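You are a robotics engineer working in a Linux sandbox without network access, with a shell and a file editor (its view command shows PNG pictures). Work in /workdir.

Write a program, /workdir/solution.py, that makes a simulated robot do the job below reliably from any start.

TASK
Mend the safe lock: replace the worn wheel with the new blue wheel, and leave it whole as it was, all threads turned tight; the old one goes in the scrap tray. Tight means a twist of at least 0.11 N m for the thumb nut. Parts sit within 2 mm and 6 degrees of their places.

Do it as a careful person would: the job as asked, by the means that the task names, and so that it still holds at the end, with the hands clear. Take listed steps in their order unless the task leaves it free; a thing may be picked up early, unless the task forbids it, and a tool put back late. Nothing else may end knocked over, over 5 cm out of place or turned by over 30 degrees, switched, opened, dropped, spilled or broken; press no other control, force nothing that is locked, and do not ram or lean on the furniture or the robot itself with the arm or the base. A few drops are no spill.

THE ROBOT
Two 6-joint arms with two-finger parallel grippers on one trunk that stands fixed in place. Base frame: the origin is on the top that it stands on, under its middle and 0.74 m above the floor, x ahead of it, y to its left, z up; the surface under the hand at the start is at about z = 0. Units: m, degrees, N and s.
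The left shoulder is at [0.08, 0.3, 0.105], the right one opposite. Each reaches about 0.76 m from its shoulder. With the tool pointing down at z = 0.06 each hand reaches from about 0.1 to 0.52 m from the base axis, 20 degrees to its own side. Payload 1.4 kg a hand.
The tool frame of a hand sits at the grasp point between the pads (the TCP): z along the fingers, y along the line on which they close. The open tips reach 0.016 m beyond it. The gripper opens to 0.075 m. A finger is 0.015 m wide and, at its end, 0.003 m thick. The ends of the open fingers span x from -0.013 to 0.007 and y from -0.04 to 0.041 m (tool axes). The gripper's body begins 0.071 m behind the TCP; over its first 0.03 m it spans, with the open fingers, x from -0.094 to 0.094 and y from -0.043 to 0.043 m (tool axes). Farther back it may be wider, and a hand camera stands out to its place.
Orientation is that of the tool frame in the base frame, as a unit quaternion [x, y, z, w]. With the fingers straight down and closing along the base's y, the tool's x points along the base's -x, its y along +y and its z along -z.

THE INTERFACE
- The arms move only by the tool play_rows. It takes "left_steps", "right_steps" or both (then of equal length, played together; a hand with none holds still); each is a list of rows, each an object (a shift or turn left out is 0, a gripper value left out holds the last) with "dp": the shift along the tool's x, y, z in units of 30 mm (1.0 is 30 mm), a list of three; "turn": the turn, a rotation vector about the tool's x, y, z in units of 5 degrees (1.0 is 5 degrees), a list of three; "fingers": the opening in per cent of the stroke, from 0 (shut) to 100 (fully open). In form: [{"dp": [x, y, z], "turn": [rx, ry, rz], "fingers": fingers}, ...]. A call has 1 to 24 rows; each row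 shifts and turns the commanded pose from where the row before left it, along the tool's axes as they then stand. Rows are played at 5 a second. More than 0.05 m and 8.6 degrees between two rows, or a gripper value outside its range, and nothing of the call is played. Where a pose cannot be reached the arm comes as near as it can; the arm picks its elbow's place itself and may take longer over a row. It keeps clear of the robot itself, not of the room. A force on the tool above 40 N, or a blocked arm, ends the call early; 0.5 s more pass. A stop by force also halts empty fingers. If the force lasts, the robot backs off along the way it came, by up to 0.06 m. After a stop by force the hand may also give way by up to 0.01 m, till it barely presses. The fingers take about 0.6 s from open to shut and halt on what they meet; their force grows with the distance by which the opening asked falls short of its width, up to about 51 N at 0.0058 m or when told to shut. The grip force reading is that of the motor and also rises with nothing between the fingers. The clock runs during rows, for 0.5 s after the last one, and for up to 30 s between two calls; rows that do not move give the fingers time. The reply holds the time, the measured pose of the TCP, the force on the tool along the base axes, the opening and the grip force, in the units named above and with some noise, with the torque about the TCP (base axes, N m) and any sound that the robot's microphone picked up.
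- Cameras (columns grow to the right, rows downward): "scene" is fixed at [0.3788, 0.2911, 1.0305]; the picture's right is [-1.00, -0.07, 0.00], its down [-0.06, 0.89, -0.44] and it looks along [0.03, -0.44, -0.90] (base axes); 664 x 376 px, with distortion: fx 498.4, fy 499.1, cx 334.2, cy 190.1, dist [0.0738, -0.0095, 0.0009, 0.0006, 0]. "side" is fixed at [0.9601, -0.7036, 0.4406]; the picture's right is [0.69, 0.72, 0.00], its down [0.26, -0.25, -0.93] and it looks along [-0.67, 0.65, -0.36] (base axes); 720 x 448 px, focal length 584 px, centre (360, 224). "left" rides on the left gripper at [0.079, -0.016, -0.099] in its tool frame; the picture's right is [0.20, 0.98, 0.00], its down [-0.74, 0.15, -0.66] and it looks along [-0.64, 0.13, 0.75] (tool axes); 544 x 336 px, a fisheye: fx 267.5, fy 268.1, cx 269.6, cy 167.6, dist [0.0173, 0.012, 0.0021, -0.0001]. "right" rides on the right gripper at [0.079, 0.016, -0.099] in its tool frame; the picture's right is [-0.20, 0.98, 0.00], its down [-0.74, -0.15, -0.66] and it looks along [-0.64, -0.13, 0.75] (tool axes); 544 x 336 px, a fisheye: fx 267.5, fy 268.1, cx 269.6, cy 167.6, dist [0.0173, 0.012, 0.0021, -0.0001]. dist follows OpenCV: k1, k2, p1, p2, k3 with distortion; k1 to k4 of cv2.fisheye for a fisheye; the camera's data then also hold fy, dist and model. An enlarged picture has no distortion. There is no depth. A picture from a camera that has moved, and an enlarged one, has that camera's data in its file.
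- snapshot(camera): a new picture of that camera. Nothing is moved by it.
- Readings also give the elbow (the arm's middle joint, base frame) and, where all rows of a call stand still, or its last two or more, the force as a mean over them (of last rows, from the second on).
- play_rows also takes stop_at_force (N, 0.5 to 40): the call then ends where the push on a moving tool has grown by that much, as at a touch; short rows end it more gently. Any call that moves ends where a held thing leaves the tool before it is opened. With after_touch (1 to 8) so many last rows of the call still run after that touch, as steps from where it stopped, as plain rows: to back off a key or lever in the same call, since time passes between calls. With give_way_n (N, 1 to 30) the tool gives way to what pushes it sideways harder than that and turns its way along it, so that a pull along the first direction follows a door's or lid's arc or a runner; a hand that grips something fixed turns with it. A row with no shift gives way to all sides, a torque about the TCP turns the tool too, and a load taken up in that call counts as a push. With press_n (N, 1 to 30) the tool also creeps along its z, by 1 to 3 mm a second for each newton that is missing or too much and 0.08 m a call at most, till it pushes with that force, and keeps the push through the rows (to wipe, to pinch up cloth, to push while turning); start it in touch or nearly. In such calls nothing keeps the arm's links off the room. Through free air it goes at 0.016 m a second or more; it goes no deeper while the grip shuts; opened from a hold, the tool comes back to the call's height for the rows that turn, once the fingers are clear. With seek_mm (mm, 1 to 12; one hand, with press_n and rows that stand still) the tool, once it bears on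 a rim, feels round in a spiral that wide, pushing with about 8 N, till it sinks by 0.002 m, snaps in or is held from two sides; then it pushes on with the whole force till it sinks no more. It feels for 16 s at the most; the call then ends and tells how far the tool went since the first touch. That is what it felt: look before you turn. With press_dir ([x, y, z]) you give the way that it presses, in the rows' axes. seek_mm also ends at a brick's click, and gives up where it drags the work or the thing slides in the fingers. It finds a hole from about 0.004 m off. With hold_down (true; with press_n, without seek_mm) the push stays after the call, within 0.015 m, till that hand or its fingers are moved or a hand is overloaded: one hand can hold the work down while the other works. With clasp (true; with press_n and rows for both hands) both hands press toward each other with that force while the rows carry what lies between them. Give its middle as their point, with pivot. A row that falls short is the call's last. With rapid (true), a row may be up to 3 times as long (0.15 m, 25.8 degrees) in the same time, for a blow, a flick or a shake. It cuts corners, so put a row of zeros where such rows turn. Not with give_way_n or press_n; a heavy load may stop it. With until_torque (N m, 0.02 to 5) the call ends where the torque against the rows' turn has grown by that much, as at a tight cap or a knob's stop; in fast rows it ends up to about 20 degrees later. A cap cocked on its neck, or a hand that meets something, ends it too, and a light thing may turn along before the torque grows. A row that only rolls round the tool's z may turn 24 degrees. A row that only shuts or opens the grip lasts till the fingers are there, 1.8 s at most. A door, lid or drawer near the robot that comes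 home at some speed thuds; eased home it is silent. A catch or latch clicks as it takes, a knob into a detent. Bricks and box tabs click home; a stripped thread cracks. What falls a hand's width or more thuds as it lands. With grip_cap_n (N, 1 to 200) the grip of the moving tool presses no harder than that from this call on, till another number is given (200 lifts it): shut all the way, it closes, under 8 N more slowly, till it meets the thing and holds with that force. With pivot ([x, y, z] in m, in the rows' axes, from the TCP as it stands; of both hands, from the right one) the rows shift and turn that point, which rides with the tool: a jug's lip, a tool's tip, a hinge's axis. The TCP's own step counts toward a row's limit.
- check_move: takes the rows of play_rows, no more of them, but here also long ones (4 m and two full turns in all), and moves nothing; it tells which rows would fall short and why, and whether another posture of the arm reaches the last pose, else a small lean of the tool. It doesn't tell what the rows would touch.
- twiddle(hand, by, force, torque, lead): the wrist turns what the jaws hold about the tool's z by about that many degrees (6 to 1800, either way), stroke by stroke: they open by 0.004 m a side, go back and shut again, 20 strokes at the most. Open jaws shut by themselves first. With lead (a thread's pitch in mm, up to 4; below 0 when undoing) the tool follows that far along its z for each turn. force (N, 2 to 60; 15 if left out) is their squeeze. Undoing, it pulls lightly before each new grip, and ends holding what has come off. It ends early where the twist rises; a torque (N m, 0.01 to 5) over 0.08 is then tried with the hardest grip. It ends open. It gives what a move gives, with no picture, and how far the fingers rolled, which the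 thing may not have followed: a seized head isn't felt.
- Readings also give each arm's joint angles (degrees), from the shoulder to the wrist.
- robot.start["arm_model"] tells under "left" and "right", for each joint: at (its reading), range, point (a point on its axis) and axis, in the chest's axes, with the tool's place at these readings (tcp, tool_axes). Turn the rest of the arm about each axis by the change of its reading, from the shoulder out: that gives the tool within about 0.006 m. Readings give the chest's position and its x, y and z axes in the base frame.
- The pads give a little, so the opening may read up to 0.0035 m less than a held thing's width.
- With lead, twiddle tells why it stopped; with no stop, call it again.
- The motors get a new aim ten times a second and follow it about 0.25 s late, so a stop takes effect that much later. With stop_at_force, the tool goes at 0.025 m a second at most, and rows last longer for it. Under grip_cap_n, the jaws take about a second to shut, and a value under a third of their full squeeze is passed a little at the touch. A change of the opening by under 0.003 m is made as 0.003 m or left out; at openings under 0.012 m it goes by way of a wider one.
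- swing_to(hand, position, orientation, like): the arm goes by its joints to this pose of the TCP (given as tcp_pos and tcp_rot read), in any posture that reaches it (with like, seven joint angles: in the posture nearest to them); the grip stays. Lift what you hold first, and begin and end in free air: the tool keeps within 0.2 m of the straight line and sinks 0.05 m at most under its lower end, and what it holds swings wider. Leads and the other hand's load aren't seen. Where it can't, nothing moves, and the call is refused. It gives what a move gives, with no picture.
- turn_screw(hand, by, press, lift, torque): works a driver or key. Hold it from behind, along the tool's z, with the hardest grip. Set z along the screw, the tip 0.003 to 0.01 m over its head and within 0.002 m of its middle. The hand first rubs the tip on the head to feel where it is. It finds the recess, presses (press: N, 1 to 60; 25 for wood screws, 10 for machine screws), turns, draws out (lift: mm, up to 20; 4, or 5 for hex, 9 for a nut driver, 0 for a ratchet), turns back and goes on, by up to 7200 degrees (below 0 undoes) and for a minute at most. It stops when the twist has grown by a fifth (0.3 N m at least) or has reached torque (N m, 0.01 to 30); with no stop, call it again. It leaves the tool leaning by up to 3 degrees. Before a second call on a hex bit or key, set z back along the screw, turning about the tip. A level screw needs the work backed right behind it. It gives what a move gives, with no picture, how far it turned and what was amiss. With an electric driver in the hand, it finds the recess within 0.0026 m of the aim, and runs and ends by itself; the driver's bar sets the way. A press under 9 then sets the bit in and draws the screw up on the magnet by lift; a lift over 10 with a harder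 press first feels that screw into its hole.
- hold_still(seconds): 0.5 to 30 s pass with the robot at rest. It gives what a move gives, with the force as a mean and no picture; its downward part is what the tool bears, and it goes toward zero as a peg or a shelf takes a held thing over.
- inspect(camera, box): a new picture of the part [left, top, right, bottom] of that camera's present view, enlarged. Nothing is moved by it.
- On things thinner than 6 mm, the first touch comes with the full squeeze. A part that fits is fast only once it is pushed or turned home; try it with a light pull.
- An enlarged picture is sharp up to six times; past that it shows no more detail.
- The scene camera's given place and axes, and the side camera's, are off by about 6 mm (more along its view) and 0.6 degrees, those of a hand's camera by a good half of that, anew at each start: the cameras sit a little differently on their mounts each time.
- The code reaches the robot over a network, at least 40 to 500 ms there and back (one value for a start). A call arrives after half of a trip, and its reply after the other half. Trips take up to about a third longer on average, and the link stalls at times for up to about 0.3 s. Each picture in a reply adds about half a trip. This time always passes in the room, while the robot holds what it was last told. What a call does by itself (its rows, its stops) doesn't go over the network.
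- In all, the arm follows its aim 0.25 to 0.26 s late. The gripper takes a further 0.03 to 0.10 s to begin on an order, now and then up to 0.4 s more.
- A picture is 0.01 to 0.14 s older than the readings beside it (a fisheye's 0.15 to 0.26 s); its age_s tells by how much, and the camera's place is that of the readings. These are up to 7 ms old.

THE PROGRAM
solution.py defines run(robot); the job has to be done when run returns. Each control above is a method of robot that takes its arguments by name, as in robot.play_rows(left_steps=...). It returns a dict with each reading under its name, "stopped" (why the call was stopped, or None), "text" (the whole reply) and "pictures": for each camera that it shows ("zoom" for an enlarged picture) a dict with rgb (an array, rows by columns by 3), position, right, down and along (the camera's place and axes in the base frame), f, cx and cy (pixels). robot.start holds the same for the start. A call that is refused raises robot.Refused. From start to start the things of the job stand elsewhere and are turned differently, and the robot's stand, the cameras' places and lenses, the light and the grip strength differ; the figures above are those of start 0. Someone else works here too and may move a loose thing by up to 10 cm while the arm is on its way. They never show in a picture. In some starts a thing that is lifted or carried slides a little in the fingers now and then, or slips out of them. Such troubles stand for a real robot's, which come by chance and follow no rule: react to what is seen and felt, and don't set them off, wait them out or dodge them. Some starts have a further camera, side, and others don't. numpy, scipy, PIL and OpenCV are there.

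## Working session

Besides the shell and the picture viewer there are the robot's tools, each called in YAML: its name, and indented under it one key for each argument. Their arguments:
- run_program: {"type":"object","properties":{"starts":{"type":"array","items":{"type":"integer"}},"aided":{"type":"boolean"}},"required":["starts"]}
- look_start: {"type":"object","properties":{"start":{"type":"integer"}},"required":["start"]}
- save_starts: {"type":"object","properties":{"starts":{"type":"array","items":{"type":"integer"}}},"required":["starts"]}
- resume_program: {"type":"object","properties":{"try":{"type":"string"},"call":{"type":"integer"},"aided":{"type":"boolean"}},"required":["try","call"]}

Start 0 reads:
t: 0.0
left_tcp_pos: [0.3977, 0.2942, 0.1153]
left_tcp_rot: [0.0, 1.0, -0.007, -0.005]
left_force: [-0.6, -0.3, -0.1]
left_moment: [0.0, 0.01, 0.0]
left_gripper_width: 0.075
left_grip_force: 0.0
left_joint angles: [0.5, 25.1, 0.0, 76.1, 79.3, 89.2, 0.6]
left_elbow: [0.192, 0.299, 0.344]
right_tcp_pos: [0.3988, -0.2946, 0.1207]
right_tcp_rot: [0.002, 1.0, 0.005, -0.011]
right_force: [-0.3, 1.0, -0.3]
right_moment: [-0.01, 0.05, -0.01]
right_gripper_width: 0.075
right_grip_force: 0.0
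right_joint angles: [0.5, 26.2, 0.0, 73.5, 81.6, 89.4, 0.7]
right_elbow: [0.1961, -0.2991, 0.342]
chest position: [0.0001, -0.0, 0.1049]
chest axes: [[1.0, 0.0, 0.0], [0.0, 1.0, 0.0], [0.0, 0.0, 1.0]]
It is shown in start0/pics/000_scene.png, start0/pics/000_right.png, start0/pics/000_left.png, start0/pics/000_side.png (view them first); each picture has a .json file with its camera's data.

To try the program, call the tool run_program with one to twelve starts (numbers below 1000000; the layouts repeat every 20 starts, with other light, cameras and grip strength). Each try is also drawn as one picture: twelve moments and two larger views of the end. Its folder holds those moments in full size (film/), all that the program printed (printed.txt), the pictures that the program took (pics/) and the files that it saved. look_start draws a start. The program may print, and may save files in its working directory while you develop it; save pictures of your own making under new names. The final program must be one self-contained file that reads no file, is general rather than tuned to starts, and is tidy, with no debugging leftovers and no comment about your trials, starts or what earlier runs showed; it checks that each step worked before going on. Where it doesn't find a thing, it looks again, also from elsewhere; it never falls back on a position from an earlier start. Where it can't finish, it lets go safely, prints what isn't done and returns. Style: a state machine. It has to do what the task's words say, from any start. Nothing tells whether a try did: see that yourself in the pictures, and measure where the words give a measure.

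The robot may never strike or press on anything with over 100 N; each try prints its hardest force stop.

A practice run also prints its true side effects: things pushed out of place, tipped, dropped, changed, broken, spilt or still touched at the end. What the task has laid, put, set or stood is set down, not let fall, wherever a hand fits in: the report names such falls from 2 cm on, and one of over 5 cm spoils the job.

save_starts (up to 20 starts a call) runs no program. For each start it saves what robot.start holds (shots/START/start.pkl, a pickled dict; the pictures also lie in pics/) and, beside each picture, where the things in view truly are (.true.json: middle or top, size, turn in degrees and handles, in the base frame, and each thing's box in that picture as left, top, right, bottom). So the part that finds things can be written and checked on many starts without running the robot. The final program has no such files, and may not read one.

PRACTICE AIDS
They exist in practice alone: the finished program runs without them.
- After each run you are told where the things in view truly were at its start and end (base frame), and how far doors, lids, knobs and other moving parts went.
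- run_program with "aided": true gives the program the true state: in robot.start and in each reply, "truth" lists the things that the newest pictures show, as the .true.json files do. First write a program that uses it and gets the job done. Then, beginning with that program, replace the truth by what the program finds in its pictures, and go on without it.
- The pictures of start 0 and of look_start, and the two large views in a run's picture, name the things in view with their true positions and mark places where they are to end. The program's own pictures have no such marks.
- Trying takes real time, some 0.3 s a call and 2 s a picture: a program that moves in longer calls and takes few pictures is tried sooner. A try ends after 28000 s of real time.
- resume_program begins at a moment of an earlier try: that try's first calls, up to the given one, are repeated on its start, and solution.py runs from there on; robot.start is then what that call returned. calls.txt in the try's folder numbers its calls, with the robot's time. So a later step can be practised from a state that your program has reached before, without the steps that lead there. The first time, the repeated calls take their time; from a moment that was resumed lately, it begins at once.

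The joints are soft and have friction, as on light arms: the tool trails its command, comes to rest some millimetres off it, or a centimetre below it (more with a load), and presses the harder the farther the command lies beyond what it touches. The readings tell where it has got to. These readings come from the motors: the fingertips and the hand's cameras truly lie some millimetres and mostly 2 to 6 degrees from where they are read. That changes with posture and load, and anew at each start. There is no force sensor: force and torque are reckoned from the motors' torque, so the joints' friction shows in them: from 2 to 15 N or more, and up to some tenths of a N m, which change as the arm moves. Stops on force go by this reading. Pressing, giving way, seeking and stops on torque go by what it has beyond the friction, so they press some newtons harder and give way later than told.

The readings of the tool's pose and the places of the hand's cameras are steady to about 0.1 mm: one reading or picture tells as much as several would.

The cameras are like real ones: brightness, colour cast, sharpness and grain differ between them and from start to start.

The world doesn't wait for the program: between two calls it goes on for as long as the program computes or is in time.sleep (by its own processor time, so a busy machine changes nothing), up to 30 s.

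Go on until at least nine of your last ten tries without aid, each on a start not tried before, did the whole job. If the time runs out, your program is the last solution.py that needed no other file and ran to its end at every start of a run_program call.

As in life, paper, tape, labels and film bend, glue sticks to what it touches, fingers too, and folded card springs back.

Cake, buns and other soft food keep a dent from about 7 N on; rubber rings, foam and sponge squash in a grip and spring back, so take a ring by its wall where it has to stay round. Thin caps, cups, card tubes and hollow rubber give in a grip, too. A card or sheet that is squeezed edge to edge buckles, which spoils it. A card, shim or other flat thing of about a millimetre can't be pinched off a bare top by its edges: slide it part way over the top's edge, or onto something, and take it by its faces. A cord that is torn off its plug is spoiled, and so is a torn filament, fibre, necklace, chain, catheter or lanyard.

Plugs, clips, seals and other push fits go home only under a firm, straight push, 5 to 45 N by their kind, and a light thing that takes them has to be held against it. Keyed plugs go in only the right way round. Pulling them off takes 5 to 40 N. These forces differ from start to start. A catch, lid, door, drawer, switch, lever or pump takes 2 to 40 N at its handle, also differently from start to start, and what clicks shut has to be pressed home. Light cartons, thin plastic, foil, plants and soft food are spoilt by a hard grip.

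```bash
cd /workdir; ls -laR . | head -50; cat start0/pics/*.json; nproc; free -g; python3 -c "import numpy, scipy, cv2, PIL; print(numpy.__version__, scipy.__version__, cv2.__version__, PIL.__version__)"; python3 --version
```

```text
.:
total 16
drwxr-xr-x  4 agent agent 4096 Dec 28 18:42 .
drwxr-xr-x 22 root  root  4096 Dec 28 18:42 ..
drwxr-xr-x  2 agent agent 4096 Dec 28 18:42 pics
drwxr-xr-x  3 agent agent 4096 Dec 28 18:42 start0

./pics:
total 8
drwxr-xr-x 2 agent agent 4096 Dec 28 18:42 .
drwxr-xr-x 4 agent agent 4096 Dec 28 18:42 ..

./start0:
total 12
drwxr-xr-x 3 agent agent 4096 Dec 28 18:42 .
drwxr-xr-x 4 agent agent 4096 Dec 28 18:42 ..
drwxr-xr-x 2 agent agent 4096 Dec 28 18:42 pics

./start0/pics:
total 1360
drwxr-xr-x 2 agent agent   4096 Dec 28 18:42 .
drwxr-xr-x 3 agent agent   4096 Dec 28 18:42 ..
-rw-r--r-- 1 agent agent    272 Jan  1  1970 000_left.json
-rw-r--r-- 1 agent agent 230060 Jan  1  1970 000_left.png
-rw-r--r-- 1 agent agent    274 Jan  1  1970 000_right.json
-rw-r--r-- 1 agent agent 228409 Jan  1  1970 000_right.png
-rw-r--r-- 1 agent agent    277 Jan  1  1970 000_scene.json
-rw-r--r-- 1 agent agent 347280 Jan  1  1970 000_scene.png
-rw-r--r-- 1 agent agent    198 Jan  1  1970 000_side.json
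-rw-r--r-- 1 agent agent 554168 Jan  1  1970 000_side.png
{"position": [0.3206, 0.2792, 0.2155], "right": [-0.2031, 0.9791, -0.011], "down": [0.7455, 0.162, 0.6465], "along": [0.6348, 0.1232, -0.7628], "f": 267.5, "cx": 269.6, "cy": 167.6, "fy": 268.1, "dist": [0.0173, 0.012, 0.0021, -0.0001], "model": "fisheye", "age_s": 0.156}{"position": [0.3226, -0.2803, 0.2214], "right": [0.2066, 0.9784, 0.0065], "down": [0.7531, -0.1633, 0.6373], "along": [0.6246, -0.1269, -0.7706], "f": 267.5, "cx": 269.6, "cy": 167.6, "fy": 268.1, "dist": [0.0173, 0.012, 0.0021, -0.0001], "model": "fisheye", "age_s": 0.17}{"position": [0.3788, 0.2911, 1.0305], "right": [-0.9975, -0.0711, 0.0], "down": [-0.0637, 0.8936, -0.4443], "along": [0.0316, -0.4432, -0.8959], "f": 498.4, "cx": 334.2, "cy": 190.1, "fy": 499.1, "dist": [0.0738, -0.0095, 0.0009, 0.0006, 0], "model": "radial", "age_s": 0.033}{"position": [0.9601, -0.7036, 0.4406], "right": [0.6943, 0.7197, 0.0], "down": [0.2565, -0.2474, -0.9343], "along": [-0.6725, 0.6487, -0.3564], "f": 584.5, "cx": 360.0, "cy": 224.0, "age_s": 0.048}2
               total        used        free      shared  buff/cache   available
Mem:               3           0           3           0           0           3
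Swap:              0           0           0
2.3.5 1.16.1 4.12.0 12.3.0
Python 3.13.15
```

View /workdir/start0/pics/000_scene.png

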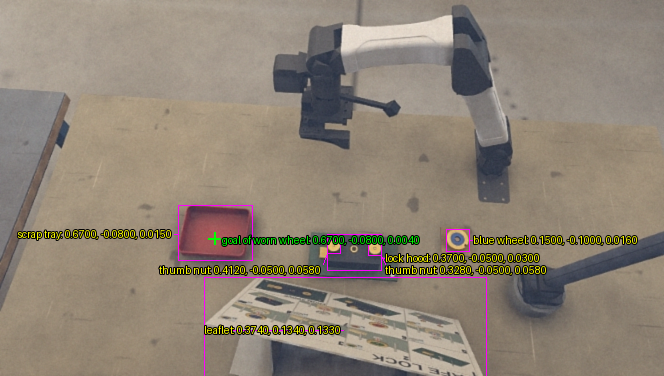

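View /workdir/start0/pics/000_right.png

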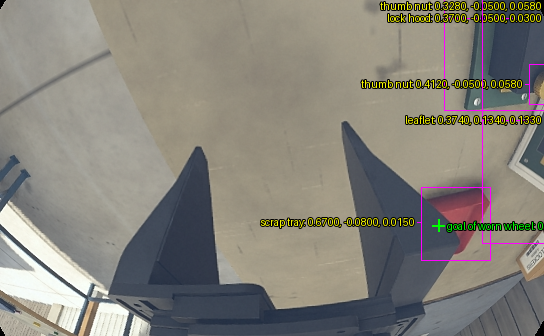

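View /workdir/start0/pics/000_left.png

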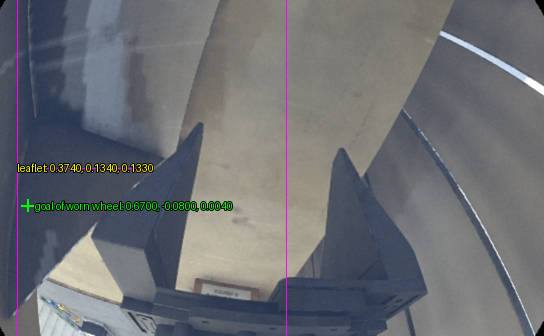

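View /workdir/start0/pics/000_side.png

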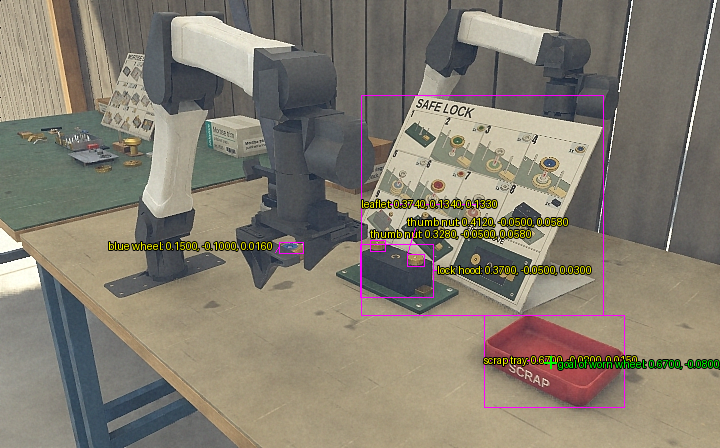

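save_starts:
  starts: [0,1,2,3,4,5,6,7,8,9,10,11,12,13,14,15,16,17,18,19]

```text
shots/0: start.pkl, pics/000_scene.true.json, pics/000_right.true.json, pics/000_left.true.json, pics/000_side.true.json
shots/1: start.pkl, pics/000_scene.true.json, pics/000_right.true.json, pics/000_left.true.json, pics/000_side.true.json
shots/2: start.pkl, pics/000_scene.true.json, pics/000_right.true.json, pics/000_left.true.json, pics/000_side.true.json
shots/3: start.pkl, pics/000_scene.true.json, pics/000_right.true.json, pics/000_left.true.json, pics/000_side.true.json
shots/4: start.pkl, pics/000_scene.true.json, pics/000_right.true.json, pics/000_left.true.json, pics/000_side.true.json
shots/5: start.pkl, pics/000_scene.true.json, pics/000_right.true.json, pics/000_left.true.json, pics/000_side.true.json
shots/6: start.pkl, pics/000_scene.true.json, pics/000_right.true.json, pics/000_left.true.json, pics/000_side.true.json
shots/7: start.pkl, pics/000_scene.true.json, pics/000_right.true.json, pics/000_left.true.json, pics/000_side.true.json
shots/8: start.pkl, pics/000_scene.true.json, pics/000_right.true.json, pics/000_left.true.json, pics/000_side.true.json
shots/9: start.pkl, pics/000_scene.true.json, pics/000_right.true.json, pics/000_left.true.json, pics/000_side.true.json
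shots/10: start.pkl, pics/000_scene.true.json, pics/000_right.true.json, pics/000_left.true.json, pics/000_side.true.json
shots/11: start.pkl, pics/000_scene.true.json, pics/000_right.true.json, pics/000_left.true.json, pics/000_side.true.json
shots/12: start.pkl, pics/000_scene.true.json, pics/000_right.true.json, pics/000_left.true.json, pics/000_side.true.json
shots/13: start.pkl, pics/000_scene.true.json, pics/000_right.true.json, pics/000_left.true.json, pics/000_side.true.json
shots/14: start.pkl, pics/000_scene.true.json, pics/000_right.true.json, pics/000_left.true.json, pics/000_side.true.json
shots/15: start.pkl, pics/000_scene.true.json, pics/000_right.true.json, pics/000_left.true.json, pics/000_side.true.json
shots/16: start.pkl, pics/000_scene.true.json, pics/000_right.true.json, pics/000_left.true.json, pics/000_side.true.json
shots/17: start.pkl, pics/000_scene.true.json, pics/000_right.true.json, pics/000_left.true.json, pics/000_side.true.json
shots/18: start.pkl, pics/000_scene.true.json, pics/000_right.true.json, pics/000_left.true.json, pics/000_side.true.json
shots/19: start.pkl, pics/000_scene.true.json, pics/000_right.true.json, pics/000_left.true.json, pics/000_side.true.json
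```

```bash
cd /workdir; ls shots/0 shots/0/pics; cat shots/0/pics/000_scene.true.json; echo; python3 -c "
import pickle
d=pickle.load(open('shots/0/start.pkl','rb'))
for k,v in d.items():
    if k=='pictures':
        for c,p in v.items(): print(c,{a:(b.shape if a=='rgb' else b) for a,b in p.items()})
    else: print(repr(k),':',v)
"
```

```text
shots/0:
pics
start.pkl

shots/0/pics:
000_left.json
000_left.png
000_left.true.json
000_right.json
000_right.png
000_right.true.json
000_scene.json
000_scene.png
000_scene.true.json
000_side.json
000_side.png
000_side.true.json
{"time_s": 0.0, "things": [{"name": "blue wheel", "centre": [0.15, -0.1, 0.016], "size": [0.046, 0.046, 0.007], "yaw": 0.0, "tilt": 0, "foot_top_z": [0.012, 0.019], "box": [446, 229, 469, 251]}, {"name": "lock hood", "centre": [0.37, -0.05, 0.03], "size": [0.108, 0.058, 0.044], "yaw": 0.0, "tilt": 0, "foot_top_z": [0.008, 0.052], "box": [327, 234, 381, 270]}, {"name": "thumb nut", "centre": [0.328, -0.05, 0.058], "size": [0.025, 0.025, 0.013], "yaw": 0.0, "tilt": 0, "foot_top_z": [0.052, 0.065], "box": [368, 242, 381, 255]}, {"name": "thumb nut", "centre": [0.412, -0.05, 0.058], "size": [0.025, 0.025, 0.013], "yaw": 0.0, "tilt": 0, "foot_top_z": [0.052, 0.065], "box": [327, 240, 340, 253]}, {"name": "scrap", "top": [0.67, -0.08, 0.004], "size": [0.134, 0.104], "yaw": 0.0}, {"name": "leaflet", "centre": [0.374, 0.134, 0.133], "size": [0.42, 0.193, 0.265], "yaw": -8.0, "tilt": 0, "foot_top_z": [0.0, 0.265], "box": [204, 277, 486, 382]}, {"name": "scrap tray", "centre": [0.67, -0.08, 0.015], "size": [0.14, 0.11, 0.03], "yaw": 0.0, "tilt": 0, "foot_top_z": [0.0, 0.03], "box": [178, 205, 252, 260]}]}
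'stopped' : None
'text' : t: 0.0
left_tcp_pos: [0.3977, 0.2942, 0.1153]
left_tcp_rot: [0.0, 1.0, -0.007, -0.005]
left_force: [-0.6, -0.3, -0.1]
left_moment: [0.0, 0.01, 0.0]
left_gripper_width: 0.075
left_grip_force: 0.0
left_joint angles: [0.5, 25.1, 0.0, 76.1, 79.3, 89.2, 0.6]
left_elbow: [0.192, 0.299, 0.344]
right_tcp_pos: [0.3988, -0.2946, 0.1207]
right_tcp_rot: [0.002, 1.0, 0.005, -0.011]
right_force: [-0.3, 1.0, -0.3]
right_moment: [-0.01, 0.05, -0.01]
right_gripper_width: 0.075
right_grip_force: 0.0
right_joint angles: [0.5, 26.2, 0.0, 73.5, 81.6, 89.4, 0.7]
right_elbow: [0.1961, -0.2991, 0.342]
chest position: [0.0001, -0.0, 0.1049]
chest axes: [[1.0, 0.0, 0.0], [0.0, 1.0, 0.0], [0.0, 0.0, 1.0]]
't' : 0.0
'left_tcp_pos' : [0.3977, 0.2942, 0.1153]
'left_tcp_rot' : [0.0, 1.0, -0.007, -0.005]
'left_force' : [-0.6, -0.3, -0.1]
'left_moment' : [0.0, 0.01, 0.0]
'left_gripper_width' : 0.075
'left_grip_force' : 0.0
'left_joint angles' : [0.5, 25.1, 0.0, 76.1, 79.3, 89.2, 0.6]
'left_elbow' : [0.192, 0.299, 0.344]
'right_tcp_pos' : [0.3988, -0.2946, 0.1207]
'right_tcp_rot' : [0.002, 1.0, 0.005, -0.011]
'right_force' : [-0.3, 1.0, -0.3]
'right_moment' : [-0.01, 0.05, -0.01]
'right_gripper_width' : 0.075
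'right_grip_force' : 0.0
'right_joint angles' : [0.5, 26.2, 0.0, 73.5, 81.6, 89.4, 0.7]
'right_elbow' : [0.1961, -0.2991, 0.342]
'chest position' : [0.0001, -0.0, 0.1049]
'chest axes' : [[1.0, 0.0, 0.0], [0.0, 1.0, 0.0], [0.0, 0.0, 1.0]]
scene {'position': array([0.3788, 0.2911, 1.0305]), 'right': array([-0.9975, -0.0711,  0.    ]), 'down': array([-0.0637,  0.8936, -0.4443]), 'along': array([ 0.0316, -0.4432, -0.8959]), 'f': 498.4, 'cx': 334.2, 'cy': 190.1, 'fy': 499.1, 'dist': array([ 0.0738, -0.0095,  0.0009,  0.0006,  0.    ]), 'model': 'radial', 'age_s': 0.033, 'rgb': (376, 664, 3)}
right {'position': array([ 0.3226, -0.2803,  0.2214]), 'right': array([0.2066, 0.9784, 0.0065]), 'down': array([ 0.7531, -0.1633,  0.6373]), 'along': array([ 0.6246, -0.1269, -0.7706]), 'f': 267.5, 'cx': 269.6, 'cy': 167.6, 'fy': 268.1, 'dist': array([ 0.0173,  0.012 ,  0.0021, -0.0001]), 'model': 'fisheye', 'age_s': 0.17, 'rgb': (336, 544, 3)}
left {'position': array([0.3206, 0.2792, 0.2155]), 'right': array([-0.2031,  0.9791, -0.011 ]), 'down': array([0.7455, 0.162 , 0.6465]), 'along': array([ 0.6348,  0.1232, -0.7628]), 'f': 267.5, 'cx': 269.6, 'cy': 167.6, 'fy': 268.1, 'dist': array([ 0.0173,  0.012 ,  0.0021, -0.0001]), 'model': 'fisheye', 'age_s': 0.156, 'rgb': (336, 544, 3)}
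side {'position': array([ 0.9601, -0.7036,  0.4406]), 'right': array([0.6943, 0.7197, 0.    ]), 'down': array([ 0.2565, -0.2474, -0.9343]), 'along': array([-0.6725,  0.6487, -0.3564]), 'f': 584.5, 'cx': 360.0, 'cy': 224.0, 'age_s': 0.048, 'rgb': (448, 720, 3)}
'arm_model' : {'left': {'at': [0.54, 25.12, 0.01, 76.14, 79.28, 89.2, 0.57], 'range': [[-148.0, 173.0], [-88.0, 118.0], [0.0, 0.0], [2.0, 175.0], [-88.0, 88.0], [2.0, 178.0], [-118.0, 118.0]], 'point': [[0.06, 0.3, -0.0409], [0.08, 0.2998, 0.0], [0.08, 0.2998, 0.0], [0.1921, 0.2987, 0.2391], [0.4441, 0.2964, 0.2501], [0.4829, 0.296, 0.1757], [0.443, 0.2959, 0.1408]], 'axis': [[0.0, 0.0, -1.0], [0.0094, 1.0, 0.0], [0.0, 0.0, 0.0], [0.0094, 1.0, 0.0], [0.0094, 1.0, 0.0], [0.9999, -0.0094, -0.0095], [0.0096, 0.0139, 0.9999]], 'slides': [False, False, False, False, False, False, False], 'tcp': [0.3978, 0.2941, 0.0102], 'tool_axes': [[-1.0, -0.0006, 0.0096], [-0.0008, 0.9999, -0.0138], [-0.0096, -0.0139, -0.9999]]}, 'right': {'at': [0.51, 26.18, 0.0, 73.54, 81.55, 89.36, 0.71], 'range': [[-148.0, 173.0], [-88.0, 118.0], [0.0, 0.0], [2.0, 175.0], [-88.0, 88.0], [2.0, 178.0], [-118.0, 118.0]], 'point': [[0.06, -0.3, -0.0409], [0.08, -0.2998, 0.0], [0.08, -0.2998, 0.0], [0.1965, -0.2988, 0.237], [0.4481, -0.2965, 0.2547], [0.4859, -0.2962, 0.1799], [0.4456, -0.2962, 0.1455]], 'axis': [[0.0, 0.0, 1.0], [-0.0089, 1.0, 0.0], [0.0, 0.0, 0.0], [-0.0089, 1.0, 0.0], [-0.0089, 1.0, 0.0], [-0.9997, -0.0089, 0.0222], [-0.0223, 0.011, -0.9997]], 'slides': [False, False, False, False, False, False, False], 'tcp': [0.3987, -0.2946, 0.0155], 'tool_axes': [[-0.9997, 0.0035, 0.0224], [0.0038, 0.9999, 0.011], [-0.0223, 0.011, -0.9997]]}}
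```

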